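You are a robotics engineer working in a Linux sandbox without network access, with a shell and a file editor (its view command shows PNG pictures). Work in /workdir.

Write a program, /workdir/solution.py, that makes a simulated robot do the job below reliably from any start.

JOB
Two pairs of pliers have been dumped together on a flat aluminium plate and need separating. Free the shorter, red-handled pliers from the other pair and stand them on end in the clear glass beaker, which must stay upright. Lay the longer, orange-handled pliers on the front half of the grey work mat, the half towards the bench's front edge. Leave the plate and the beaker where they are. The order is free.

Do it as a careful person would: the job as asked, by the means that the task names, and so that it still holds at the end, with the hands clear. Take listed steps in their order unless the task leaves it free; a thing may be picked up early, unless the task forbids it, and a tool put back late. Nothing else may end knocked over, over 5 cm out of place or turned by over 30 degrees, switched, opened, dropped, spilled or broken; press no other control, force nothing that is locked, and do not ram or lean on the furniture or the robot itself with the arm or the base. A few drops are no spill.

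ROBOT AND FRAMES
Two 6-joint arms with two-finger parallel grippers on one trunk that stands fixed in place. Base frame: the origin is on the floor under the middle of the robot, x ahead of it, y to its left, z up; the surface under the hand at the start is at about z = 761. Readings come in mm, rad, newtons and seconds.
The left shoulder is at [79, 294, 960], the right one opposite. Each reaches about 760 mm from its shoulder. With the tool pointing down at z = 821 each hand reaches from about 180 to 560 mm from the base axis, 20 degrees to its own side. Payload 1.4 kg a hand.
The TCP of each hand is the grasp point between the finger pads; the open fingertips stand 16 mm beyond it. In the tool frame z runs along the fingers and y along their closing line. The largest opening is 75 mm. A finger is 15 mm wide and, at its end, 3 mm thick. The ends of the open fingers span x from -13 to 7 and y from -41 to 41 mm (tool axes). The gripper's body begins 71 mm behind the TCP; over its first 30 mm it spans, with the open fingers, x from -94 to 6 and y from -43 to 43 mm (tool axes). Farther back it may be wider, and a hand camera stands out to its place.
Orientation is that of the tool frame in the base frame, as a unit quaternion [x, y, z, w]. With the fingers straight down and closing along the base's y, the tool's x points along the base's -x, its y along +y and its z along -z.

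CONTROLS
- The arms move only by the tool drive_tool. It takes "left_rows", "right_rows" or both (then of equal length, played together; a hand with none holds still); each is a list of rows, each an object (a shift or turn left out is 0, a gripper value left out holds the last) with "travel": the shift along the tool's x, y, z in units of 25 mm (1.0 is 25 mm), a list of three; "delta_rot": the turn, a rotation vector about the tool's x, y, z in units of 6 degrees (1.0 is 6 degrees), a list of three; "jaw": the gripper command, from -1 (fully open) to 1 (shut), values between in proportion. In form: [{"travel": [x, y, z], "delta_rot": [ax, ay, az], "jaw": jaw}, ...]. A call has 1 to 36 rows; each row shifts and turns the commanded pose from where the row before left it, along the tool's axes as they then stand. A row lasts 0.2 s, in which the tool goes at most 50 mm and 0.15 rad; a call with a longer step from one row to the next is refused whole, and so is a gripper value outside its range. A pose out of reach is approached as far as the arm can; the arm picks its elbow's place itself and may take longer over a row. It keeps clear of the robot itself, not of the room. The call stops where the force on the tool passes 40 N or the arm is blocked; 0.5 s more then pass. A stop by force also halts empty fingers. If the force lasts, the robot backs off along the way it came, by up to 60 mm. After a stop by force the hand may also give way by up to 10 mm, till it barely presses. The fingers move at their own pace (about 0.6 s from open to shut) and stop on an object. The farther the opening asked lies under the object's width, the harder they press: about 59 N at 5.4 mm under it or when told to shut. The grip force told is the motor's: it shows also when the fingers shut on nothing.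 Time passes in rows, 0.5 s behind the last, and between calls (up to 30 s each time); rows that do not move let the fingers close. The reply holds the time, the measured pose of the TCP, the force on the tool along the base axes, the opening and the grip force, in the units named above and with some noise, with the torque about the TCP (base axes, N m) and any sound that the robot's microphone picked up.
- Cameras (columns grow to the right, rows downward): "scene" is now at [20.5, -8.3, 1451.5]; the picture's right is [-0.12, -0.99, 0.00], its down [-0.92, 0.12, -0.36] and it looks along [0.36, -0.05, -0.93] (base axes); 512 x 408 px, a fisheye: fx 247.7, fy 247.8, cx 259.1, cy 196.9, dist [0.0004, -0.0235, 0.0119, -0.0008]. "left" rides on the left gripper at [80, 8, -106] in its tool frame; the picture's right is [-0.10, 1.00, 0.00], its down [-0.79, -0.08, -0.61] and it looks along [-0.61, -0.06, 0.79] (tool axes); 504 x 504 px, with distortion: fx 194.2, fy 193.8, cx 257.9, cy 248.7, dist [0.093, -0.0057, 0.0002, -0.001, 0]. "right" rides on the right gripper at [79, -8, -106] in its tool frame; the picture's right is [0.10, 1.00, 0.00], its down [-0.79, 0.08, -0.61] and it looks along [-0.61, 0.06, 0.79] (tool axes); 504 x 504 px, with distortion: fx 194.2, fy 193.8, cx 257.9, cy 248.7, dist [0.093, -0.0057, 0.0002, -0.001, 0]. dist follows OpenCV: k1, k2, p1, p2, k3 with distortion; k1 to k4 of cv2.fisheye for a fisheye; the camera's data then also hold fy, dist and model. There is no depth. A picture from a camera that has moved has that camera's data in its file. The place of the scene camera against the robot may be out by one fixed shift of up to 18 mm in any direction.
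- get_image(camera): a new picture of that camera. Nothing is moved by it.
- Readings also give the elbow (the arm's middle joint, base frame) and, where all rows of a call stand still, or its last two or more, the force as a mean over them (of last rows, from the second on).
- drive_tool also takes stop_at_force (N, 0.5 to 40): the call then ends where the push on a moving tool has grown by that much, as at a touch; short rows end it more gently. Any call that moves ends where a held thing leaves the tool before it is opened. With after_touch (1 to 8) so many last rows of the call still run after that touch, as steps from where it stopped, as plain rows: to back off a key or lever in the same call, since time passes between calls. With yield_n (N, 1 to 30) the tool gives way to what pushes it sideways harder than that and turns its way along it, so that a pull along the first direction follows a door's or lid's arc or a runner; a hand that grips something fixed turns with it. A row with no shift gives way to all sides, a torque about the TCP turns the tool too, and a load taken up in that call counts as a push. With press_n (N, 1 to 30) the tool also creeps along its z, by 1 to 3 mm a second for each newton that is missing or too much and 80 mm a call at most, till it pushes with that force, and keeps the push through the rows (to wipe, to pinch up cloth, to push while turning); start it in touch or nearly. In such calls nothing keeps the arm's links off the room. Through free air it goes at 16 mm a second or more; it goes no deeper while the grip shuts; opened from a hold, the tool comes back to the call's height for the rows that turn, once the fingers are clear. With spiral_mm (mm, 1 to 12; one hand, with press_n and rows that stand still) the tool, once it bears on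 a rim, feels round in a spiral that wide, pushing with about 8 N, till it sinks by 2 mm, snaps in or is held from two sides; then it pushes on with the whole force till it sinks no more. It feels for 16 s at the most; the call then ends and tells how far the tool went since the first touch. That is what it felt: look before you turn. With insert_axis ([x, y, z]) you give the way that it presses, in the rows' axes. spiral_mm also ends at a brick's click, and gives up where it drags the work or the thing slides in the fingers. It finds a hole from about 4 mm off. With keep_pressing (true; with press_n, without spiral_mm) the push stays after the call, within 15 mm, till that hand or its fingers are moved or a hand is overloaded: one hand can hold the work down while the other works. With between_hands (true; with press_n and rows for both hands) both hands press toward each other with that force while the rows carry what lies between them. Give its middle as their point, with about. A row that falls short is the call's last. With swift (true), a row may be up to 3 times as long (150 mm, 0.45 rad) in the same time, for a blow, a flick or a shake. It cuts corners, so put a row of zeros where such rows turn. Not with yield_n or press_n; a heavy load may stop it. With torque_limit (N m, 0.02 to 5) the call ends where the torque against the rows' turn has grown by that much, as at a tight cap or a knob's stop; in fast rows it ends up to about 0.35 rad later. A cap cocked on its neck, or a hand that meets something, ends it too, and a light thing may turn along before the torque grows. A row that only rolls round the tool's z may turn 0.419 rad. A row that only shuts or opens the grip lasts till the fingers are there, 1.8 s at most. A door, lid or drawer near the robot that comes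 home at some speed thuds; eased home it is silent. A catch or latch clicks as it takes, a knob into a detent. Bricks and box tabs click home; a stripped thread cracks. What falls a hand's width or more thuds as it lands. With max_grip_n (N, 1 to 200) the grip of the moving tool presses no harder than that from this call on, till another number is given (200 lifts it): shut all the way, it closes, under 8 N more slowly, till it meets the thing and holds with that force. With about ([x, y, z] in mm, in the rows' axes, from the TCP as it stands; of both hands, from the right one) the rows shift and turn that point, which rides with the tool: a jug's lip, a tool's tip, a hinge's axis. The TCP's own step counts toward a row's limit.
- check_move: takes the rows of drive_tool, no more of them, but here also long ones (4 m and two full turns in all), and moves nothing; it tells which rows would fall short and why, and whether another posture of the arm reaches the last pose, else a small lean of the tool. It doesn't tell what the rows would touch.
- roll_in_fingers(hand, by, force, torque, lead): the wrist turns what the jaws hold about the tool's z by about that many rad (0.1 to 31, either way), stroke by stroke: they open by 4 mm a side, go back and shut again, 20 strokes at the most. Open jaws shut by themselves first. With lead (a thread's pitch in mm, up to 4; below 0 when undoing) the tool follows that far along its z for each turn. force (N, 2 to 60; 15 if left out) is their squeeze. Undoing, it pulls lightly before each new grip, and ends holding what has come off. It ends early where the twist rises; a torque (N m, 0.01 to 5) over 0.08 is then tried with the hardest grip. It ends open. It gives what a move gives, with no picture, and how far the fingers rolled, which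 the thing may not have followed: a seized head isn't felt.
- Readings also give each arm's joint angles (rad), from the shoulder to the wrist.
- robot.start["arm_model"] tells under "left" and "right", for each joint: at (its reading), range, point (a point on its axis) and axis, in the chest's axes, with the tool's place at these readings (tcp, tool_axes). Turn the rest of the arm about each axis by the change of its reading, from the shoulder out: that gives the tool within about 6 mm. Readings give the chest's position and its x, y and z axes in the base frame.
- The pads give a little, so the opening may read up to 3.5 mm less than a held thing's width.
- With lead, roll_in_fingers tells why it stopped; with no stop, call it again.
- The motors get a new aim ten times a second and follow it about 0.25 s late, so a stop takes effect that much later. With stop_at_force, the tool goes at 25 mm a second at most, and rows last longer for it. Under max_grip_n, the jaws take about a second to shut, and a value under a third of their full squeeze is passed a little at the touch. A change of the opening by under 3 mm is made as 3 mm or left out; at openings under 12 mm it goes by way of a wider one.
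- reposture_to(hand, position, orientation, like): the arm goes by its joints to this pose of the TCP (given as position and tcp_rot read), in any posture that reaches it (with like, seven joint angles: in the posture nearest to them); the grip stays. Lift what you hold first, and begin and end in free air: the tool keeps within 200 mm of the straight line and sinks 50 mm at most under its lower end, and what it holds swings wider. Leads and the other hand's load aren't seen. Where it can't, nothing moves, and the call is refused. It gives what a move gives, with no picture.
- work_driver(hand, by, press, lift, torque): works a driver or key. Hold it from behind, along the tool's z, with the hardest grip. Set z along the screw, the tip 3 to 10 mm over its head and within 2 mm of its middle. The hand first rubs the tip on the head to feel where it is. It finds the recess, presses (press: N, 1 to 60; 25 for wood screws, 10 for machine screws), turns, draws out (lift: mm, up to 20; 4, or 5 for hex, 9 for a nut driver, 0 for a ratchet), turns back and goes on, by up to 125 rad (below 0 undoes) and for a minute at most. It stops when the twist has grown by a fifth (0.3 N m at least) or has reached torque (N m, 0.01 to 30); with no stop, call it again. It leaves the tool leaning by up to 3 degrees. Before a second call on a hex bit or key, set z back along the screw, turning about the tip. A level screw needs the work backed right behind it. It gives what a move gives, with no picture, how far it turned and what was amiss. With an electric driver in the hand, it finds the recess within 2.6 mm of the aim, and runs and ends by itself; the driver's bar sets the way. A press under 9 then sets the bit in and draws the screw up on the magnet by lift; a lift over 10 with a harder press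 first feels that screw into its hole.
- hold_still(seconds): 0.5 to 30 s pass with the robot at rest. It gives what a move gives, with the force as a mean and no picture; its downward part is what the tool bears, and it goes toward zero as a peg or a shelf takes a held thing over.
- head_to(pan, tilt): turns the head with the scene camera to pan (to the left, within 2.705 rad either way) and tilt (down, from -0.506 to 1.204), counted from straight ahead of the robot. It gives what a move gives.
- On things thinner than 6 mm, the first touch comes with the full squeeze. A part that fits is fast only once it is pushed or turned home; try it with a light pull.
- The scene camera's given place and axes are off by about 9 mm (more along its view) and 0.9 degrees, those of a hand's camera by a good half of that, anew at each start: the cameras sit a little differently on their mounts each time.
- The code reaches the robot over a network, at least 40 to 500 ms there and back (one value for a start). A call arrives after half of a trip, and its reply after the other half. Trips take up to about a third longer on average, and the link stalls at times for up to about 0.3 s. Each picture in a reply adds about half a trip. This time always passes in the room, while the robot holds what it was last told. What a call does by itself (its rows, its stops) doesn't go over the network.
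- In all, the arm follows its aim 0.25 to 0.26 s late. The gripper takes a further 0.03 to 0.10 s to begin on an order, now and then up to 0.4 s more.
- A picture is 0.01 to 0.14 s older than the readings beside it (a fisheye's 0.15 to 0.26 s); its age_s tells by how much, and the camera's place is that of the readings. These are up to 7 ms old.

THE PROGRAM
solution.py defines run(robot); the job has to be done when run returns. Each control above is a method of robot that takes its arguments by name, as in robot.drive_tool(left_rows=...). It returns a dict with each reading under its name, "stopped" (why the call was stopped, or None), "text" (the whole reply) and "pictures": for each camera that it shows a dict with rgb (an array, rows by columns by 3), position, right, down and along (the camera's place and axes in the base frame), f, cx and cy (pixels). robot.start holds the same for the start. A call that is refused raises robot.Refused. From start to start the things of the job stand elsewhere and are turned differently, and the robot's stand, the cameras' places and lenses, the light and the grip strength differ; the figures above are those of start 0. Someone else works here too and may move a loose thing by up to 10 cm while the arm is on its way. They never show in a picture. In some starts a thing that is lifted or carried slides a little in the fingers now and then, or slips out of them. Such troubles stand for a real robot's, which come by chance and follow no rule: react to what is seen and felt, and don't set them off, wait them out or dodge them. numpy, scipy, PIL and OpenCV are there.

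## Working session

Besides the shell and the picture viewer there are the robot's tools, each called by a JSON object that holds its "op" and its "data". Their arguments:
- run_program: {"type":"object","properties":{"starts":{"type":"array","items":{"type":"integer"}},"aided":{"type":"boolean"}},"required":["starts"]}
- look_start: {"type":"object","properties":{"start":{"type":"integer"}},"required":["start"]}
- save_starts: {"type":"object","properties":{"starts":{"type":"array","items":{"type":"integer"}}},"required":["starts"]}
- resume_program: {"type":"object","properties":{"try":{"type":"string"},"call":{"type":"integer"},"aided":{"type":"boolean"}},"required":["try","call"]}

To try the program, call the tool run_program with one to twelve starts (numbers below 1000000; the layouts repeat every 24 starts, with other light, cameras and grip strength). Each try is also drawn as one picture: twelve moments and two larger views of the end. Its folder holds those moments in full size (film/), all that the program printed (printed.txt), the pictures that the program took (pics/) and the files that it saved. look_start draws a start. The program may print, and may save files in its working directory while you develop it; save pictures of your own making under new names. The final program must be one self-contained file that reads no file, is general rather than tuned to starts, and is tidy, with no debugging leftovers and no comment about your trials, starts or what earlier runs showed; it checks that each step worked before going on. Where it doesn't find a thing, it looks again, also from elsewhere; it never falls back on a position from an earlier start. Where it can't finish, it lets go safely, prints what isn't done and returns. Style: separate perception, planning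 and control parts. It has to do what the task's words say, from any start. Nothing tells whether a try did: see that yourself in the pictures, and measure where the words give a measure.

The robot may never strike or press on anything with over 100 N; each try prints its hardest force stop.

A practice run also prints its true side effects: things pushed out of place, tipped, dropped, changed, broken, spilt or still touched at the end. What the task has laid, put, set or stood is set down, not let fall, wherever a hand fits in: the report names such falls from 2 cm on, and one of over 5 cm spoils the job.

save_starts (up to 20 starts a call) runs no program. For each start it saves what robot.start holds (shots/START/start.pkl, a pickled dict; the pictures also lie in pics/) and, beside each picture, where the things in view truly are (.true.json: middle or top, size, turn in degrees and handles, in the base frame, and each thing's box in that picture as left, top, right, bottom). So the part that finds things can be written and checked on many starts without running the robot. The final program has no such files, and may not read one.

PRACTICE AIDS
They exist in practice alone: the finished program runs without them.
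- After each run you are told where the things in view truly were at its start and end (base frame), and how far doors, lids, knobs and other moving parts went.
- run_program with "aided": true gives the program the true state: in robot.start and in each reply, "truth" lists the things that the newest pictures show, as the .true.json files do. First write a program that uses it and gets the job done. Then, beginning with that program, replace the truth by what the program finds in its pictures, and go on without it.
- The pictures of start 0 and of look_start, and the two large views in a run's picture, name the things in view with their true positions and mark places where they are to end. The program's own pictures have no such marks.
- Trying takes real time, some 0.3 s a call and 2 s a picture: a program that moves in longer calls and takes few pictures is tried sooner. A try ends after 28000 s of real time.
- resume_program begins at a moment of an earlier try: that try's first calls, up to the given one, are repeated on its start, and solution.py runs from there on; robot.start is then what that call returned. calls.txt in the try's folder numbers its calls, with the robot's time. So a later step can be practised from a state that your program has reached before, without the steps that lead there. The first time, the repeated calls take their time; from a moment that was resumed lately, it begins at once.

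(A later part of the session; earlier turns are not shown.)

```bash
cd /workdir && cat src/p1a_perception.py
```

```text
# ============================================================================
# Perception
# ============================================================================

class View:
    """A picture with its camera's model and the colour cues drawn from it."""

    WOOD = (0.17, 0.45)  # log(red / green) and log(green / blue) of the bench

    def __init__(self, picture):
        self.rgb = np.asarray(picture["rgb"])
        axes = np.column_stack([picture["right"], picture["down"], picture["along"]])
        self.pose = frame(picture["position"], Rotation.from_matrix(axes).as_matrix())
        self.focal = np.array([picture["f"], picture.get("fy", picture["f"])])
        self.middle = np.array([picture["cx"], picture["cy"]])
        self.dist = np.zeros(5)
        given = picture.get("dist", ())
        self.dist[:len(given)] = given
        self.fisheye = picture.get("model") == "fisheye"
        self.open = np.ones(self.rgb.shape[:2], np.float32)

    @property
    def eye(self):
        return self.pose[:3, 3]

    def project(self, points):
        """Pixels of world points; what the lens cannot see lands outside the picture."""
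        x, y, z = np.moveaxis((points - self.eye) @ self.pose[:3, :3], -1, 0)
        k = self.dist
        radius = np.hypot(x, y) + 1e-9
        if self.fisheye:
            angle = np.minimum(np.arctan2(radius, z), 1.5)
            s = angle ** 2
            gain = angle * (1 + s * (k[0] + s * (k[1] + s * (k[2] + s * k[3])))) / radius
            u, v = x * gain, y * gain
        else:
            depth = np.maximum(z, radius / 2.2)
            a, b = x / depth, y / depth
            s = a * a + b * b
            gain = 1 + s * (k[0] + s * (k[1] + s * k[4]))
            u = a * gain + 2 * k[2] * a * b + k[3] * (s + 2 * a * a)
            v = b * gain + k[2] * (s + 2 * b * b) + 2 * k[3] * a * b
        return np.stack([u, v], -1) * self.focal + self.middle

    def silhouette(self, points, margin):
        """The pixels covered by the hull of these world points."""
        mask = np.zeros(self.open.shape, np.uint8)
        hull = cv2.convexHull(np.round(self.project(points)).astype(np.int32))
        cv2.fillConvexPoly(mask, hull, 1)
        cv2.polylines(mask, [hull], True, 1, 2 * margin + 1)
        return mask > 0

    def hide(self, points, margin):
        self.open[self.silhouette(points, margin)] = 0

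    @staticmethod
    def sample(image, pixels):
        return ndimage.map_coordinates(image, [pixels[..., 1], pixels[..., 0]], order=1)

    @cached_property
    def _logs(self):
        return np.log(cv2.GaussianBlur(self.rgb.astype(np.float32), (0, 0), 0.6) + 8)

    @cached_property
    def chroma(self):
        """Log colour ratios, freed of the camera's cast by way of the wooden bench."""
        a = self._logs[..., 0] - self._logs[..., 1]
        b = self._logs[..., 1] - self._logs[..., 2]
        wood = (b > 0.22) & (b < 0.8) & (a > -0.15) & (a < 0.4) & (self.light > np.log(90))
        if wood.sum() < 2000:
            return a, b
        return a - np.median(a[wood]) + self.WOOD[0], b - np.median(b[wood]) + self.WOOD[1]

    @cached_property
    def light(self):
        return self._logs.mean(-1)

    # Each cue is near 1 on its thing and near 0 or below elsewhere.

    @cached_property
    def red(self):
        a, b = self.chroma
        return (a - b - 0.05) / 0.7

    @cached_property
    def orange(self):
        a, b = self.chroma
        return (np.minimum(a, b + 0.1) - 0.2) / 0.35

    @cached_property
    def grey(self):
        a, b = self.chroma
        return np.minimum((0.5 - b - 0.5 * a) / 0.4, 1.3) - 2 * np.maximum(a - 0.35, 0)

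    @cached_property
    def dark(self):
        return 1 - np.exp(self.light) / 130

    @cached_property
    def line(self):
        """Thin lines that are darker than what lies on both sides of them."""
        size = 5 if self.fisheye else 9
        kernel = cv2.getStructuringElement(cv2.MORPH_ELLIPSE, (size, size))
        depth = cv2.morphologyEx(self.light, cv2.MORPH_BLACKHAT, kernel)
        return np.tanh(depth / (0.15 if self.fisheye else 0.4))

    def edges(self, shape, pixels, across, radius):
        """How far along `across` the shape's edge lies from each pixel, and if there is one."""
        steps = np.arange(-radius - 2, radius + 2.01, 0.25)
        probes = pixels[:, None] + steps[:, None] * across[:, None]
        profile = self.sample(getattr(self, shape.cue), probes)
        if shape.cue == "line":
            strength = ndimage.gaussian_filter1d(profile, 4, axis=1)
        else:
            strength = -12 * ndimage.gaussian_filter1d(profile, 3, axis=1, order=1)
            strength *= np.roll(profile, 8, axis=1) > shape.inside
        blocked = ndimage.minimum_filter1d(self.sample(self.open, probes), 13, axis=1) < 0.99
        strength[blocked] = 0
        favour = (np.abs(steps) <= radius) * (1 - 0.4 * (steps / radius) ** 2)
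        best = np.clip((np.minimum(strength, 2) * favour).argmax(1), 1, len(steps) - 2)
        before, peak, after = (strength[np.arange(len(best)), best + i] for i in (-1, 0, 1))
        fine = (after - before) / np.maximum(4 * peak - 2 * before - 2 * after, 1e-6)
        return steps[best] + 0.25 * np.clip(fine, -1, 1), peak > 0.2, ~blocked[:, len(steps) // 2]


class Outline:
    """A rigid shape, given by points on its edge, their outward normals and their tangents."""

    def __init__(self, cue, points, normals, tangents=None, inside=0.4):
        self.cue, self.inside = cue, inside
        self.points, self.normals = np.asarray(points, float), np.asarray(normals, float)
        self.tangents = np.cross(self.normals, UP) if tangents is None else unit(tangents)

    def outline(self, eye):
        return self.points, self.normals, self.tangents

    def splayed(self, points, splay):
        return points

    @classmethod
    def joined(cls, parts):
        """One shape from several, each given with its pose."""
        points = np.vstack([carry(pose, part.points) for part, pose in parts])
        normals = np.vstack([part.normals @ pose[:3, :3].T for part, pose in parts])
        return cls(parts[0][0].cue, points, normals)

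    @classmethod
    def rectangle(cls, size, spacing):
        corners = np.array([[-1, -1, 0], [1, -1, 0], [1, 1, 0], [-1, 1, 0]]) * [*size, 0] / 2
        points, normals = [], []
        for start, end in zip(corners, np.roll(corners, -1, axis=0)):
            for share in np.linspace(0.04, 0.96, int(np.linalg.norm(end - start) / spacing)):
                points.append(start + share * (end - start))
                normals.append(np.cross(unit(end - start), UP))
        return cls("grey", points, normals)

    @classmethod
    def ring(cls, radius):
        angles = np.linspace(0, 2 * np.pi, 72, endpoint=False)
        normals = np.column_stack([np.cos(angles), np.sin(angles), 0 * angles])
        return cls("line", radius * normals, normals)

    @classmethod
    def fingertips(cls, opening):
        """The fingers' ends as the hand's camera sees them, in the tool's axes."""
        strokes = [((4, 0, 16), (-6, 0, 16), (0, -1, 0), 4),
                   ((-11, 0, 13), (-27, 0, -2), (0, -1, 0), 6),
                   ((7, 3.6, 12), (6, 7.5, -12), (0, 1, 0), 10),
                   ((7, 1.3, 16), (7, 1.9, 16), (1, 0, 1), 3)]
        points, normals, tangents = [], [], []
        for side in (np.array([1, 1, 1]), np.array([1, -1, 1])):
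            for start, end, normal, count in strokes:
                points += list((np.linspace(start, end, count) + (0, opening / 2, 0)) * side)
                normals += [unit(normal) * side] * count
                tangents += [np.subtract(end, start) * side] * count
        return cls("dark", points, normals, tangents, inside=-0.3)


class Pliers:
    """A kind of pliers, known by its two coloured handles.

    Its x runs toward the head, its z stands square on its flat side, and its origin
    lies midway between the handles. Each handle may be splayed outward about the pivot.
    """

    inside = 0.25
    HALF_THICKNESS = 7.0

    def __init__(self, cue, end, collar, pivot, spread, radius, head):
        self.cue, self.end, self.collar, self.pivot, self.head = cue, end, collar, pivot, head
        self.tip = head[-1][0]
        stations = np.linspace(end, collar, len(spread))
        self.spread = CubicSpline(stations, spread)
        self.radius = CubicSpline(stations, radius)

    def width(self, x, splay=0.0):
        """Across both handles or, well beyond them, across the head."""
        if x > self.collar + 15:
            half = np.interp(x, *np.transpose(self.head))
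        else:
            x = np.clip(x, self.end, self.collar)
            half = self.spread(x) + self.radius(x)
        return 2 * float(half + abs(self.pivot - x) * np.tan(splay))

    def splayed(self, points, splay):
        x, y, z = (points - (self.pivot, 0, 0)).T
        angle = -splay * np.sign(y) * (x < 0)
        cos, sin = np.cos(angle), np.sin(angle)
        return np.column_stack([self.pivot + x * cos - y * sin, x * sin + y * cos, z])

    def outline(self, eye):
        x = np.linspace(self.end + 7, self.collar - 4, 20)
        points, normals = [], []
        for side in (1, -1):
            middles = np.column_stack([x, side * self.spread(x), 0 * x])
            along = np.column_stack([1 + 0 * x, side * self.spread(x, 1), 0 * x])
            across = unit(np.cross(along, middles - eye))
            axes = np.column_stack([self.radius(x), self.radius(x), self.HALF_THICKNESS + 0 * x])
            bulge = axes * unit(axes * across)
            points += [middles + bulge, middles - bulge]
            normals += [across, -across]

            cap = np.array([self.end + 5, side * self.spread(self.end), 0])
            sideways = unit(np.cross(cap - eye, (1, 0, 0)))
            back = unit(np.cross(cap - eye, sideways))
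            fan = unit([back + k * sideways for k in (-0.6, -0.2, 0.2, 0.6)])
            axes = np.array([5, self.radius(self.end), self.HALF_THICKNESS])
            points.append(cap + axes * unit(axes * fan))
            normals.append(fan)

            points.append([(self.collar, side * self.spread(self.collar) + y, 5) for y in (-2, 0, 2)])
            normals.append([(1, 0, 0)] * 3)
        points, normals = np.vstack(points), np.vstack(normals)
        return points, normals, unit(np.cross(normals, points - eye))

    @cached_property
    def parts(self):
        """The head and the two handles, each by points on its hull."""
        handle = np.array([(x, self.spread(x) + side * self.radius(x), 0)
                           for x in np.linspace(self.end, self.collar, 6) for side in (-1, 1)])
        head = self.footprint[self.footprint[:, 0] >= self.collar]
        return [np.vstack([part + self.HALF_THICKNESS * UP, part - self.HALF_THICKNESS * UP])
                for part in (head, handle, handle * (1, -1, 1))]

    @cached_property
    def rods(self):
        """Points along the middle of the shut pair's handles and jaws."""
        x = np.arange(self.end + 5, self.tip, 4.0)
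        y = np.where(x < self.collar, self.spread(x),
                     np.interp(x, *np.transpose(self.head)) - self.HALF_THICKNESS)
        return np.vstack([np.column_stack([x, side * y, 0 * x]) for side in (1, -1)])

    @cached_property
    def footprint(self):
        """Points along the shut pair's outer edges and middle."""
        handles = [(x, self.width(x) / 2) for x in np.linspace(self.end, self.collar, 8)]
        return np.array([(x, side * half, 0) for x, half in handles + self.head for side in (-1, 0, 1)])


RED = Pliers("red", end=-50.6, collar=51.2, pivot=81.5, spread=(20.3, 20.8, 20.3, 17.7, 13.2),
             radius=(6.1, 6.4, 6.4, 6.8, 8.5), head=[(75, 14), (100, 12), (122, 7)])
ORANGE = Pliers("orange", end=-80.3, collar=87.6, pivot=117.0, spread=(21.7, 22.5, 22.1, 19.0, 13.7),
                radius=(6.2, 6.4, 6.2, 7.0, 9.0), head=[(112, 20), (137, 25), (162, 24)])
PLATE = Outline.rectangle(PLATE_SIZE, 6)
MAT = Outline.rectangle(MAT_SIZE, 10)
RIM = Outline.ring(RIM_RADIUS)


@dataclass
class Placed:
    """A shape at a pose, and how well a picture bears that out."""

    shape: object
    pose: np.ndarray
    splay: float = 0.0
    hits: int = 0       # outline points that lie on an edge
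    visible: int = 0    # outline points that the picture could show

    def sound(self, share, hits):
        return self.hits >= max(hits, share * self.visible)

    def at(self, pose):
        return replace(self, pose=pose)

    def points(self, own_points):
        return carry(self.pose, self.shape.splayed(own_points, self.splay))

    @property
    def footprint(self):
        return self.points(self.shape.footprint)


def best_of(matches):
    return max(matches, key=lambda match: match.hits)


def leeway(xy, z, tilt, yaw, splay=0.01):
    """How far a fit may stray: mm in and out of the shape's plane, then degrees."""
    return np.array([xy, xy, z, tilt * DEG, tilt * DEG, yaw * DEG, splay * DEG])


def search(view, guess, reach, turns, cell=2.0):
    """Slide and turn a shape in its own plane; the best place for each turn, best first."""
    shape = guess.shape
    points, normals, _ = shape.outline(1e4 * UP)
    points = shape.splayed(points, guess.splay)
    if shape.cue == "line":
        taps, weights = [points, points - 7 * normals, points + 7 * normals], [1, -0.5, -0.5]
    else:
        taps, weights = [points - 4 * normals, points + 4 * normals], [1, -1]
    weights = np.repeat(weights, len(points)).astype(np.float32)
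    taps = np.vstack(taps)

    border = int(np.linalg.norm(taps[:, :2], axis=1).max() / cell) + 2
    half = (np.broadcast_to(reach, 2) / cell).astype(int)
    x, y = np.meshgrid(*(np.arange(-h - border, h + border + 1) * cell for h in half), indexing="ij")
    pixels = view.project(carry(guess.pose, np.stack([x, y, 0 * x], -1)))
    neutral = 0.0 if shape.cue == "line" else 0.5
    plane = view.sample((np.clip(getattr(view, shape.cue), 0, 1) - neutral) * view.open, pixels)

    found = []
    for turn in turns:
        score = np.zeros(2 * half + 1, np.float32)
        cells = np.round(carry(level_frame(0, 0, 0, turn), taps)[:, :2] / cell).astype(int) + border
        for (i, j), weight in zip(cells, weights):
            score += weight * plane[i:i + score.shape[0], j:j + score.shape[1]]
        best = (np.unravel_index(score.argmax(), score.shape) - half) * cell
        found.append((score.max(), guess.at(guess.pose @ level_frame(*best, 0, turn))))
    return [place for _, place in sorted(found, key=lambda entry: -entry[0])]


def fit(view, guess, stray, radii, start=None):
    """Adjust a shape's pose and splay till its outline lies on the picture's edges.

    `stray` is a leeway round the guess; each radius (pixels) is one round of looking for edges.
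    """
    shape = guess.shape
    state = np.zeros(7)
    if start is not None:
        state[:6] = np.r_[carry(inverse(guess.pose), start[:3, 3]), turn_between(guess.pose, start)]
    stiffness = np.diag(1 / stray ** 2)
    nudges = np.diag([0.05] * 3 + [0.0005] * 4)

    def pose_at(values):
        return guess.pose @ frame(values[:3], values[3:6])

    def pixels_of(points, values):
        return view.project(carry(pose_at(values), shape.splayed(points, guess.splay + values[6])))

    for radius in radii:
        points, normals, tangents = shape.outline(carry(inverse(pose_at(state)), view.eye))
        pixels = pixels_of(points, state)
        across = unit(pixels_of(points + tangents, state) - pixels)[:, ::-1] * (1, -1)
        across *= np.sign((across * (pixels_of(points + normals, state) - pixels)).sum(1))[:, None]
        shift, found, visible = view.edges(shape, pixels, across, radius)
        goals, across, points = (pixels + shift[:, None] * across)[found], across[found], points[found]

        def misses(values):
            return ((pixels_of(points, values) - goals) * across).sum(1)

        for _ in range(4):
            miss = misses(state)
            slope = np.column_stack([(misses(state + n) - miss) / n.sum() for n in nudges])
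            weighted = slope.T / (1 + (miss / max(0.5, radius / 4)) ** 2)
            state = state - np.linalg.solve(weighted @ slope + stiffness,
                                            weighted @ miss + stiffness @ state)
    hits = int((np.abs(misses(state)) < 1.2).sum())
    return Placed(shape, pose_at(state), guess.splay + state[6], hits, int(visible.sum()))


def locate(view, guess, reach, turns, stray, radii, cell=2.0, tries=3):
    """Search for a shape round a guess, and refine the best places found."""
    places = search(view, guess, reach, np.asarray(turns) * DEG, cell)
    return best_of([fit(view, place, stray, radii) for place in places[:tries]])
```

```bash
cd /workdir && cat src/p2_planning.py; cat dev/dbg.py
```

```text
# ============================================================================
# Planning
# ============================================================================

GRIP_DEPTH = {"handles": 7.5, "head": 6.0}  # of the fingertips under the pair's middle plane
HOVER = 100.0        # height over a thing from which the hand first looks at it
SKIM = 20.0          # height at which the fingers clear a pair that lies flat
WIDE_SPLAY = 4 * DEG  # handles that are splayed further are shut before they are gripped
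FAIR = 0.2           # a rating that will do

# Where along a pair it may be gripped, and by how many degrees the fingers' slanted back
# edges may be tipped toward it; each with the best rating that such a grip can earn.
GRIP_PLACES = {(RED, "handles"): ((12, 2.0), (4, 0.9), (-6, 0.6), (30, 0.5), (46, 0.3)),
               (RED, "head"): ((96, 0.9), (84, 0.6), (106, 0.5)),
               (ORANGE, "handles"): ((50, 2.0), (30, 0.95), (66, 0.9), (8, 0.6), (82, 0.3)),
               (ORANGE, "head"): ((88, 0.9), (95, 0.6))}
GRIP_TILTS = {RED: ((25, 2.0), (30, 2.0), (20, 0.95), (12, 0.9), (0, 0.9), (-10, 0.5)),
              ORANGE: ((12, 2.0), (24, 2.0), (0, 0.9), (-10, 0.5))}

# By how many degrees a pair may be set down with one handle first, and the best rating for that.
LAY_ROLLS = ((0, 2.0), (8, 0.95), (15, 0.85))

# Balls (x, y, z, radius) in the tool's axes that cover one finger and the gripper's body.
FINGER_BALLS = np.array([(0, 1, 12, 6), (-5, 6, -15, 10), (-5, 16, -50, 12),
                         (-40, 8, -25, 10), (-45, 14, -55, 12), (-85, 8, -62, 12)], float)
BODY_BALLS = np.array([(x, y, -85, 20) for x in (-12, -44, -76) for y in (-26, 26)]
                      + [(-44, 0, -120, 38), (-44, 0, -165, 40), (80, 0, -106, 28), (35, 0, -120, 22)])

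TRUNK = np.array([(130, y, z) for y in range(-400, 401, 20) for z in range(760, 981, 20)], float)


def angle_about(axis, start, end):
    """The turn about an axis that brings one direction nearest to another."""
    start, end = (v - (v @ axis)[..., None] * axis for v in (start, end))
    return np.arctan2(np.cross(start, end) @ axis, (start * end).sum(-1))


class Arm:
    """The kinematics of one arm, for many poses at a time."""

    JOINTS = [0, 1, 3, 4, 5, 6]
    HARMLESS = np.array([0, 0, 0, 0, 0, 0.08])  # by how much each joint may fall short

    def __init__(self, start, side):
        model = start["arm_model"][side]
        chest = frame(start["chest position"], np.transpose(start["chest axes"]))
        self.zero = np.array(model["at"])[self.JOINTS]
        self.low, self.high = np.array(model["range"])[self.JOINTS].T
        self.points = carry(chest, np.array(model["point"])[self.JOINTS])
        self.axes = unit(np.array(model["axis"])[self.JOINTS] @ chest[:3, :3].T)
        self.home = chest @ frame(model["tcp"], Rotation.from_matrix(
            np.transpose(model["tool_axes"])).as_matrix())
        self.wrist = self.points[5] + self.axes[5] * ((self.points[4] - self.points[5]) @ self.axes[5])

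        # Balls that cover the forearm and the wrist's motor, and the joint that carries each.
        elbow, hinge = self.points[2:4]
        motor = self.wrist + 60 * unit(self.points[4] - self.wrist)
        self.balls = np.vstack([np.linspace(elbow, hinge, 6), motor, motor + (hinge - self.wrist) * 0.6])
        self.radii = np.array([45, 42, 40, 40, 40, 45, 40, 34])
        self.carriers = [2] * 6 + [3] * 2

    def _swing(self, joint, angles):
        poses = np.tile(np.eye(4), (len(angles), 1, 1))
        poses[:, :3, :3] = Rotation.from_rotvec(angles[:, None] * self.axes[joint]).as_matrix()
        poses[:, :3, 3] = self.points[joint] - poses[:, :3, :3] @ self.points[joint]
        return poses

    def forward(self, joints):
        """The tool's poses, and the centres of the arm's balls."""
        swings = (self._swing(joint, angles) for joint, angles in enumerate((joints - self.zero).T))
        motions = list(itertools.accumulate(swings, np.matmul))
        centres = [motions[joint][:, :3, :3] @ ball + motions[joint][:, :3, 3]
                   for joint, ball in zip(self.carriers, self.balls)]
        return motions[-1] @ self.home, np.stack(centres, axis=1)

    def solve(self, poses):
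        """The joint angles for tool poses, and how far they stay from the arm's limits."""
        base, pitch, yaw, roll = self.axes[[0, 1, 4, 5]]
        shoulder, elbow, hinge = self.points[1:4]
        motion = poses @ inverse(self.home)
        wrist = motion[:, :3, :3] @ self.wrist + motion[:, :3, 3]
        pan = angle_about(base, self.wrist - self.points[0], wrist - self.points[0])
        motion = self._swing(0, -pan) @ motion

        pointing = motion[:, :3, :3] @ roll
        at_home = angle_about(yaw, pitch, roll)
        sway = np.sign(at_home) * np.arccos(np.clip(pointing @ pitch, -1, 1)) - at_home
        swayed = self._swing(4, sway)[:, :3, :3]
        dip = angle_about(pitch, swayed @ roll, pointing)
        dipped = self._swing(1, dip)[:, :3, :3]
        spin = angle_about(roll, yaw, np.swapaxes(dipped @ swayed, 1, 2) @ motion[:, :3, :3] @ yaw)

        goal = motion[:, :3, :3] @ self.wrist + motion[:, :3, 3] + dipped @ (hinge - self.wrist)
        upper, fore, span = (np.linalg.norm(np.cross(v, pitch), axis=-1)
                             for v in (elbow - shoulder, hinge - elbow, goal - shoulder))
        bend = np.arccos(np.clip((span ** 2 - upper ** 2 - fore ** 2) / (2 * upper * fore), -1, 1))
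        at_home = angle_about(pitch, elbow - shoulder, hinge - elbow)
        flex = np.sign(at_home) * bend - at_home
        flexed = self._swing(2, flex)[:, :3, :3] @ (hinge - elbow) + elbow
        lift = angle_about(pitch, flexed - shoulder, goal - shoulder)

        signs = np.sign(self.axes[1:4] @ pitch)
        joints = self.zero + np.column_stack(
            [pan, signs[0] * lift, signs[1] * flex, signs[2] * (dip - lift - flex), sway, spin])
        middle = (self.low + self.high) / 2
        joints = middle + (joints - middle + np.pi) % (2 * np.pi) - np.pi
        margin = (np.minimum(joints - self.low, self.high - joints) + self.HARMLESS).min(1)
        return joints, np.minimum(margin, (bend - 0.25) / 2)

    def within_limits(self, poses):
        """The nearest poses that the joints allow, keeping the place rather than the turn."""
        allowed = np.array(poses)
        for _ in range(2):
            allowed[:, :3, 3] = np.array(poses)[:, :3, 3]
            joints = self.solve(allowed)[0]
            limited = np.clip(joints, self.low + 0.035, self.high - 0.035)
            beyond = (limited != joints).any(1)
            allowed[beyond] = self.forward(limited)[0][beyond]
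        return allowed


def grips_on(pair, part):
    """Poses of the tool on a pair, each with the best rating that it can earn.

    The fingers lie square on the handles, but stay level on the narrow head. With facing 1
    the hand's camera is on the side of the head, with -1 on that of the handles.
    """
    for (place, by_place), facing, (tilt, by_tilt) in itertools.product(
            GRIP_PLACES[pair.shape, part], (1, -1), GRIP_TILTS[pair.shape]):
        seat = frame((place, 0, 0))
        if part == "head":
            seat = inverse(pair.pose) @ level_frame(*carry(pair.pose, (place, 0, 0)), yaw_of(pair.pose))
        pose = frame(turn=np.diag([facing, -facing, -1.0])) @ frame(turn=(0, tilt * DEG, 0))
        ends = carry(pose, FINGER_END)
        shift = (-ends[:, 0].mean(), 0, -GRIP_DEPTH[part] - ends[:, 2].min())
        by_sight = 0.25 if part == "head" and facing == 1 else 2.0  # the handles are out of view
        yield seat @ shifted(pose, shift), min(by_place, by_tilt, by_sight)


def rods_beside(pairs, tool):
    """Where points of these pairs lie on the closing line, and how deep inside a finger's outline."""
    rods = np.vstack([np.empty((0, 3))] + [pair.points(pair.shape.rods) for pair in pairs])
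    x, y, z = carry(inverse(tool), rods).T
    (front, _, end), (back, _, _) = FINGER_END
    return y, np.min([front - x, end - z, (x - back + end - z) / np.sqrt(2)], axis=0)


def finger_places(pair, others, tool, width):
    """Rating, opening and sideways shift with which the fingers best get down beside a width.

    Another pair must not be caught as they shut, be it by one finger deep beside it or by
    both. Where it lies deep it is better missed, but a finger that lands on it is low enough.
    """
    out = width / 2 + np.arange(2, 24, 0.5)
    own, own_depth = rods_beside([pair], tool)
    other, depth = rods_beside(others, tool)
    ratings, swept = [], []
    for side in (1, -1):
        clear, landing = (
            np.abs(side * np.r_[own[own_depth > -8], other[depth > least]] - out[:, None]).min(1, initial=30)
            - Pliers.HALF_THICKNESS - FINGER_THICKNESS / 2 for least in (-8, 0))
        ratings.append(np.maximum(soft_cap((clear - 1) / 3), 0.4 * soft_cap((landing - 1) / 3)))
        in_the_way = (side * other > width / 2 - 5) & (side * other < out[:, None])
        swept.append(np.where(in_the_way, depth, -20).max(1, initial=-20))
    free = (np.maximum.outer(*swept) < 3.5) * np.interp(np.minimum.outer(*swept), [-7, -3], [1, 0.1])
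    openings, shifts = out[:, None] + out - FINGER_THICKNESS, (out[:, None] - out) / 2
    rating = np.minimum.outer(*ratings) * free * (openings <= FULL_OPENING) * (np.abs(shifts) <= 9)
    best = np.unravel_index(np.argmax(rating - 0.001 * np.abs(shifts)), rating.shape)
    return rating[best], openings[best], shifts[best]


def held_width(load):
    """The width of what lies between the fingers."""
    return load.shape.width(inverse(load.pose)[0, 3], load.splay)


def centred(load):
    """A load as it sits once the fingers have shut on it."""
    middle = carry(load.pose, (inverse(load.pose)[0, 3], 0, 0))
    return Placed(load.shape, shifted(load.pose, (0, -middle[1], 0)))


def upright_dip(load):
    """How far the fingers point down while the red pliers in them hang head down."""
    return np.arcsin(load.pose[2, 0])


def at_beaker(mouth, load, shift, dip=None):
    """The tool's pose with the red pliers' tip at a shift from the beaker's mouth.

    The mouth's x points away from the hand. A dip turns the hand's camera toward the rim.
    """
    lean = 0 if dip is None else dip - upright_dip(load)
    swing = frame(RED.tip * UP, (0, lean, 0)) @ frame(-RED.tip * UP)
    return mouth @ frame(shift) @ swing @ head_down(0) @ inverse(load.pose)


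def first_look(mouth, load, side=0):
    """Where the hand first looks past the red pliers at the rim, from straight before it or from a side."""
    return at_beaker(mouth, load, (-50 - 15 * abs(side), 45 * side, 42), 37 * DEG)


def last_look(mouth, load):
    """Where it looks again before they go in."""
    return at_beaker(mouth, load, (-40, 0, 22), 30 * DEG)


def park_pose(side):
    """Where a hand is out of the scene camera's way."""
    sign = 1 if side == "left" else -1
    return level_frame(255, sign * 410, 1035, sign * 225 * DEG) @ frame(turn=(np.pi, 0, 0))


def staged(poses):
    """Where the hand waits before it comes in low, from the robot's side, to lay a thing down."""
    return shifted(poses, (-45, 0, 55))


def on_front_half(pair, mat):
    x, y, _ = carry(inverse(mat), pair.footprint).T
    return x.min() > -MAT_SIZE[0] / 2 - 6 and x.max() < 6 and np.abs(y).max() < MAT_SIZE[1] / 2


def piled(scene):
    """Whether the red pliers lie on the orange ones."""
    return len(scene.lying) == 2 and overlap(scene.lying[ORANGE], scene.lying[RED])


def resting_height(pair, scene):
    """The height of a pair's middle if it lies flat on one surface, else None."""
    ground = ground_under(pair, scene.plate)
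    if piled(scene) or np.mean(ground == np.median(ground)) < 0.8:
        return None
    return np.median(ground) + 7.5


def hand_balls(load):
    finger = FINGER_BALLS + (0, (FULL_OPENING if load is None else held_width(load) + 10) / 2, 0, 0)
    return np.vstack([finger, finger * (1, -1, 1, 1), BODY_BALLS])


def load_balls(load):
    return np.column_stack([load.footprint, np.full(len(load.footprint), 6)])


def soft_cap(rating):
    return np.minimum(rating, 0.9 + 0.1 * rating)


@dataclass
class Grip:
    """A hand's pose on a pair, and the opening with which it gets there."""

    hand: object
    part: str
    pose: np.ndarray
    opening: float
    rating: float


class Planner:
    """Chooses grips, resting places and routes in one surveyed scene.

    Choices are rated by their tightest margin: 1 is comfortable, 0 is no margin at all.
    """

    def __init__(self, scene):
        self.scene = scene
        beaker = [] if scene.rim is None else [beaker_points(scene.rim, scene.red_stands)]
        self.without_beaker = cKDTree(np.vstack([scene.clutter, TRUNK]))
        self.everything = cKDTree(np.vstack([scene.clutter, TRUNK] + beaker))
        self.known_spots = {}

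    def room(self, hand, joints, balls, obstacles, floor=-np.inf):
        """The least free space round the arm's and the tool's balls, per set of joint angles."""
        poses, on_arm = hand.arm.forward(joints)
        centres = balls[:, :3] @ np.swapaxes(poses[:, :3, :3], 1, 2) + poses[:, None, :3, 3]
        centres = np.concatenate([centres, on_arm], axis=1) + hand.offset
        radii = np.r_[balls[:, 3], hand.arm.radii]
        distance = np.minimum(obstacles.query(centres, distance_upper_bound=85)[0], 85)
        return (np.minimum(distance, centres[..., 2] - floor) - radii).min(1)

    def rate(self, hand, stages, balls, obstacles, rating, bar):
        """Lower the ratings of choices by how well the hand takes up their poses in all stages."""
        rating = np.array(rating, float)
        for with_room in (False, True):
            for poses in stages:
                alive = np.flatnonzero(rating > bar)
                if not len(alive):
                    return rating
                joints, margin = hand.arm.solve(shifted(poses[alive], -hand.offset))
                if with_room:
                    share = (self.room(hand, joints, balls, obstacles) - 2) / 23
                else:
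                    share = margin / 0.2
                rating[alive] = np.minimum(rating[alive], soft_cap(share))
        return rating

    def reach(self, hand, tools, rating, bar=0.0):
        """The same for coming down from above to these poses with open fingers."""
        return self.rate(hand, [tools, shifted(tools, HOVER * UP)], hand_balls(None), self.everything, rating, bar)

    def route(self, hand, goal):
        """Poses, as the arm reads them, that lead to a goal clear of all things; or None."""
        arm = hand.arm
        ends = arm.solve(np.array([hand.reading, shifted(goal, -hand.offset)]))[0]
        ends = np.clip(ends, arm.low, arm.high)
        balls = hand_balls(hand.load)
        if hand.load is not None:
            balls = np.vstack([balls, load_balls(hand.load)])
        share = np.linspace(0, 1, 31)

        def room(joints):
            return self.room(hand, joints, balls, self.everything, floor=PLATE_Z + 15)

        first, last = np.minimum(room(ends) - 3, 30)
        needed = np.interp(share, [0, 0.4, 0.6, 1], [first, 30, 30, last])
        scatter = np.random.default_rng(0).normal(size=(400, 6)) * np.linspace(0, 0.6, 400)[:, None]
        best, best_slack = None, -12
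        for via in np.clip(ends.mean(0) + scatter, arm.low + 0.1, arm.high - 0.1):
            joints = np.clip(CubicSpline([0, 0.5, 1], [ends[0], via, ends[1]])(share), arm.low, arm.high)
            slack = (room(joints) - needed).min()
            if slack > best_slack:
                best, best_slack = joints, slack
            if slack >= 0:
                break
        return None if best is None else arm.forward(CubicSpline(share, best)(np.linspace(0, 1, 200)))[0]

    def stand(self, hand, load, bar=0.0):
        """Rating, and the beaker's mouth as turned for the hand."""
        if self.scene.rim is None:
            return 0.0, None
        azimuths = np.arange(-180, 180, 7.5) * DEG
        mouths = np.array([level_frame(*self.scene.rim[:3, 3], azimuth) for azimuth in azimuths])
        bottoms = at_beaker(mouths, load, -BEAKER_DEPTH * UP)
        over_rim = carry(bottoms[0], [*FINGER_END, (-45, 0, -17)])[:, 2].min() - RIM_Z
        ceiling = soft_cap(min((over_rim - 2) / 8, (upright_dip(load) - 0.1) / 0.2))
        stages = [bottoms, first_look(mouths, load), last_look(mouths, load),
                  at_beaker(mouths, load, 20 * UP), bottoms @ frame((0, 0, -60))]
        ratings = self.rate(hand, stages, hand_balls(None), self.without_beaker,
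                            np.full(len(mouths), ceiling), bar)
        return ratings.max(), mouths[ratings.argmax()]

    def spots(self, pliers, area, size, yaws, flat_things):
        """Poses of the pliers lying inside a rectangle, rated by their distance from edges and things."""
        cell, border = 4.0, 8.0
        half = np.array(size) / 2 + border
        x, y = np.meshgrid(*(np.arange(-h, h + 1, cell) for h in half), indexing="ij")
        ground = carry(area, np.stack([x, y, 0 * x], -1))
        ground[..., 2] = BENCH_Z + 2
        others = [pair.footprint for pair in self.scene.lying.values() if pair.shape is not pliers]
        things = cKDTree(np.vstack([self.everything.data, *others, *flat_things]))
        from_things = np.minimum(things.query(ground, distance_upper_bound=60)[0], 60)
        from_edges = np.minimum(half[0] - np.abs(x), half[1] - np.abs(y)) - border
        free = soft_cap(np.minimum((from_things - 3) / 13, (from_edges + 3) / 16))
        places = np.random.default_rng(0).permutation(np.column_stack([x[free > 0], y[free > 0]]))
        poses, ratings = [], []
        for yaw in np.asarray(yaws) * DEG:
            fitting, rating = places, np.full(len(places), 2.0)
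            for point in carry(level_frame(0, 0, 0, yaw), pliers.footprint[::-1])[:, :2]:
                cells = (fitting + point + half).T / cell
                rating = np.minimum(rating, ndimage.map_coordinates(free, cells, order=1))
                fitting, rating = fitting[rating > 0.05], rating[rating > 0.05]
            for index in np.argsort(-np.minimum(rating, 1), kind="stable")[:150]:
                poses.append(area @ level_frame(*fitting[index], Pliers.HALF_THICKNESS + 1, yaw))
                ratings.append(rating[index])
        return np.reshape(poses, (-1, 4, 4)), np.array(ratings)

    @cached_property
    def mat_spots(self):
        """Resting places for the orange pliers on the mat's front half."""
        front_half = self.scene.mat @ frame((-MAT_SIZE[0] / 4, 0, 0))
        return self.spots(ORANGE, front_half, (MAT_SIZE[0] / 2, MAT_SIZE[1] - 50), range(0, 360, 4), [])

    def bench_spots(self, hand, pliers):
        """Places on the bench, left of the middle, where a hand can grip a pair anew."""
        if (hand.side, pliers) not in self.known_spots:
            plate = self.scene.plate
            covered = [] if plate is None else [carry(plate, PLATE.points * s) for s in np.linspace(0, 1, 12)]
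            yaws = range(-165, -59, 15) if pliers is RED else range(0, 360, 15)
            poses, ratings = self.spots(pliers, level_frame(340, 200, BENCH_Z), (240, 440), yaws, covered)
            tools = poses @ next(grips_on(Placed(pliers, frame()), "handles"))[0]
            self.known_spots[hand.side, pliers] = poses, np.maximum(self.reach(hand, tools, ratings), ratings / 10)
        return self.known_spots[hand.side, pliers]

    def lay(self, hand, load, spots, bar=0.0):
        """Rating and pose for setting the load down on the best of these resting places."""
        flat, ratings = spots
        best = (0.0, None)
        for roll, ceiling in LAY_ROLLS if len(flat) else ():
            toward_robot = Rotation.from_rotvec(np.outer(np.sign(flat[:, 0, 1]), (roll * DEG, 0, 0)))
            poses = shifted(flat, 22 * np.sin(roll * DEG) * UP)
            poses[:, :3, :3] = flat[:, :3, :3] @ toward_robot.as_matrix()
            tools = poses @ inverse(load.pose)
            stages = [tools, shifted(tools, SKIM * UP), staged(tools)]
            rating = self.rate(hand, stages, hand_balls(load), self.everything,
                               np.minimum(ratings, ceiling), bar)
            if rating.max() > bar:
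                best, bar = (rating.max(), poses[rating.argmax()]), rating.max() + 0.03
        return best

    def finish(self, hand, load, bar=0.0):
        """The rating for bringing a load to where it belongs."""
        if load.shape is RED:
            return self.stand(hand, load, bar)[0]
        return self.lay(hand, load, self.mat_spots, bar)[0]

    def put_aside(self, hand, load, bar=0.0):
        """The rating for laying a load on the bench."""
        return self.lay(hand, load, self.bench_spots(hand, load.shape), bar)[0]

    def best_grip(self, hands, pair, part, sequel=None):
        """The best grip on a part of a pair, or None; sequel(hand, load, bar) rates what follows."""
        others = [other for other in self.scene.lying.values() if other.shape is not pair.shape]
        best, bar = None, 0.03
        for grip, ceiling in grips_on(pair, part):
            tool, load = pair.pose @ grip, pair.at(inverse(grip))
            play, opening, shift = finger_places(pair, others, tool, held_width(load))
            for hand in hands:
                rating = self.reach(hand, tool[None], [min(ceiling, play)], bar)[0]
                if sequel and rating > bar:
                    rating = min(rating, sequel(hand, centred(load), bar))
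                if rating > bar:
                    best, bar = Grip(hand, part, grip @ frame((0, shift, 0)), opening, rating), rating + 0.03
        return best

    def squeeze(self, hands, pair):
        """The best grip for just shutting a pair, or None."""
        grips = filter(None, [self.best_grip(hands, pair, part) for part in GRIP_DEPTH])
        return max(grips, key=lambda grip: grip.rating, default=None)

    def choose(self, hands, pair, misses):
        """A grip that serves to the end, or else the best one for putting the pair aside.

        `misses` lists the parts on which a grip has just failed; those are trusted less.
        """
        def trust(grip):
            return grip.rating * 0.15 ** misses.count(grip.part) if grip else 0

        grips = [self.best_grip(hands, pair, "handles", self.finish)]
        if trust(grips[0]) < FAIR:
            grips += [self.best_grip(hands, pair, part, self.put_aside) for part in GRIP_DEPTH]
        return max(grips, key=trust)


# ---- development trace (not part of the final file) ----
import pickle as _pk, traceback as _tb
np.set_printoptions(precision=1, suppress=True, linewidth=220)
_LOG=[]; _T=[0.0]; _LAST=[None]
def _ypr(T): return Rotation.from_matrix(T[:3,:3]).as_euler('ZYX',degrees=True)
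_F=open('trace.txt','w'); _print=print
def _say(*a): _print('%5.1f'%_T[0],*a,file=_F,flush=True)
def print(*a): _say('>>>>',*a); _print('%.0f'%_T[0],*a)
def _pl(m): return m and dict(cue=m.shape.cue,pose=m.pose,splay=m.splay,hits=m.hits,visible=m.visible)
def _rec(kind,view,**k): _LOG.append(dict(kind=kind,pic=view._pic,n=view._n,pose=view.pose.copy(),**k))
_vi=View.__init__; _N=[0]
def _vinit(s,p): _vi(s,p); s._pic=p; _N[0]+=1; s._n=_N[0]
View.__init__=_vinit
def _wrap(name,fn):
    o=globals()[name]
    def w(*a,**k):
        r=o(*a,**k); fn(r,*a,**k); return r
    globals()[name]=w
def _wrapm(cls,name,after=None,before=None):
    o=getattr(cls,name)
    def w(*a,**k):
        b=before(*a,**k) if before else None
        r=o(*a,**k)
        if after: after(r,b,*a,**k)
        return r
    setattr(cls,name,w)
_wrap('best_of',lambda r,*a:_LAST.__setitem__(0,r))
def _q(m): l=m or _LAST[0]; return ('' if m else 'FAILED ')+'%d/%d'%(l.hits,l.visible)
def _held(m,view,tool,load):
    l=m or _LAST[0]; d=inverse(load.pose)@inverse(tool)@l.pose; _rec('held',view,m=_pl(l),tool=tool,load=_pl(load))
    _say('  #%d held'%view._n,_q(m),'change',d[:3,3],_ypr(d),'grip at',(inverse(l.pose)@tool)[:3,3],'splay %.1f'%(l.splay/DEG))
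_wrap('find_held',_held)
def _rim(m,view,rim,reach,*a):
    l=m or _LAST[0]; _rec('rim',view,m=_pl(l),rim=rim,reach=reach); _say('  #%d rim'%view._n,_q(m),l.pose[:3,3]-rim[:3,3],_ypr(inverse(rim)@l.pose))
_wrap('find_rim',_rim)
_wrap('find_plate',lambda m,v,p:(_rec('plate',v,m=_pl(m or _LAST[0]),plate=p),m or _say('  #%d plate'%v._n,_q(m))))
_wrap('find_ground',lambda m,v,sc,pv:(_rec('ground',v,pts=carry((m or _LAST[0]).pose,(m or _LAST[0]).shape.points)),_say('  #%d ground'%v._n,_q(m))))
def _near(m,v,pair,reach,*a):
    l=m or _LAST[0]; _rec('near',v,m=_pl(l),pair=_pl(pair),reach=reach); _say('  #%d near'%v._n,_q(m),l.pose[:3,3],_ypr(l.pose),'splay %.1f'%(l.splay/DEG))
_wrap('find_near',_near)
_wrap('find_standing',lambda m,v,rim:m[0]>20 and _say('  standing',m[0],m[1][:2,3]))
def _scene(sc,view,*a,**k):
    _rec('scene',view,scene=sc and dict(mat=sc.mat,plate=sc.plate,rim=sc.rim,stands=sc.red_stands,lying=[_pl(v) for v in sc.lying.values()]))
    if sc is None: return _say('scene None')
    _say('#%d SCENE plate'%view._n,None if sc.plate is None else sc.plate[:2,3],'rim',None if sc.rim is None else sc.rim[:2,3],'stands',sc.red_stands,{k.cue:np.r_[v.pose[:3,3],_ypr(v.pose)[0],v.splay/DEG,v.hits].round().astype(int).tolist() for k,v in sc.lying.items()})
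_wrap('read_scene',_scene)
_wrapm(Hand,'look',lambda v,b,h:_rec('look',v,tool=h.pose,reading=h.reading,aim=h.aim,opening=h.opening,side=h.side,shifts=list(h.finger_shifts),load=_pl(h.load)))
_wrapm(Hand,'tie',lambda r,b,h,v,*a:r and (_rec('tie',v,offset=h.offset,twist=h.twist),_say('  #%d tie'%v._n,'d',h.pose[:3,3]-b[:3,3],'offset',h.offset,'twist',np.degrees(turn_between(np.eye(4),h.twist)))),lambda h,*a:h.pose)
_wrapm(Hand,'move',lambda r,b,h,g,*a,**k:_say('  move to',g[:3,3],'left',h.pose[:3,3]-g[:3,3],'%.1fdeg'%np.degrees(gap(h.pose,g)[1]),'lag',h.reading[:3,3]-h.aim[:3,3]))
_wrapm(Hand,'sweep',lambda r,b,h,*a,**k:_say('  sweep',h.side,h.reading[:3,3],'lag',h.reading[:3,3]-h.aim[:3,3],'%.1fdeg'%np.degrees(gap(h.aim,h.reading)[1])))
_wrapm(Hand,'touch_down',lambda r,b,h,*a:_say('  touch',r,*(('lowest z',h.lowest.round(1),'ypr',_ypr(h.pose@h.load.pose)) if h.load else ('tips z',carry(h.pose,FINGER_END)[:,2].min().round(1))),'lag',h.reading[:3,3]-h.aim[:3,3]))
_wrapm(Hand,'shut',lambda r,b,h:_say('  shut',h.opening,'fingers',len(h.finger_shifts),h.finger_shifts and np.median(h.finger_shifts,0)))
_wrapm(Planner,'best_grip',lambda r,b,p,hs,pl,*a:_say('PICK',pl.shape.cue,[getattr(x,'__name__',x) for x in a],r and ('%.2f'%r.rating,r.hand.side,round(carry(r.pose,FINGER_END)[:,0].mean()),int(np.sign(r.pose[0,0])),round(np.degrees(np.arcsin(r.pose[2,0]))),float(round(r.pose[1,3],1)),round(r.opening))))
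_wrapm(Job,'stand',before=lambda j,h,*a:(lambda r:_say('STAND %.2f'%r[0],round(yaw_of(r[1])/DEG),'dip %.0f'%(upright_dip(h.load)/DEG)))(j.planner.stand(h,h.load)))
def _lay(j,h,spots,*a):
    r,s=j.planner.lay(h,h.load,spots); _say('LAY %.2f'%r,s is not None and (carry(s,(41,0,0)),_ypr(s).round()))
_wrapm(Job,'lay',before=_lay)
class _Spy:
    def __init__(s,r): s._r=r
    def __getattr__(s,n):
        a=getattr(s._r,n)
        if n in('start','Refused'): return a
        def f(**k):
            r=a(**k); _T[0]=r.get('time',_T[0]); t=r.get('text','')
            if r.get('stopped') or 'short' in t or 'sound' in t.lower() or 'heard' in t.lower(): _say('  !!',n,r.get('stopped'),'|',[l[:200] for l in t.split('\n') if 'short' in l or 'sound' in l.lower() or 'heard' in l.lower()][:3])
            if 'truth' in r and n=='get_image': _LOG.append(dict(kind='truth',n=_N[0]+1,truth=r['truth']))
            return r
        return f
_run=run
def run(robot):
    try: _run(_Spy(robot))
    except Exception: print(_tb.format_exc())
    finally: _print('T %.0f'%_T[0]); _pk.dump(dict(start=robot.start,log=_LOG),open('trace.pkl','wb'))
```

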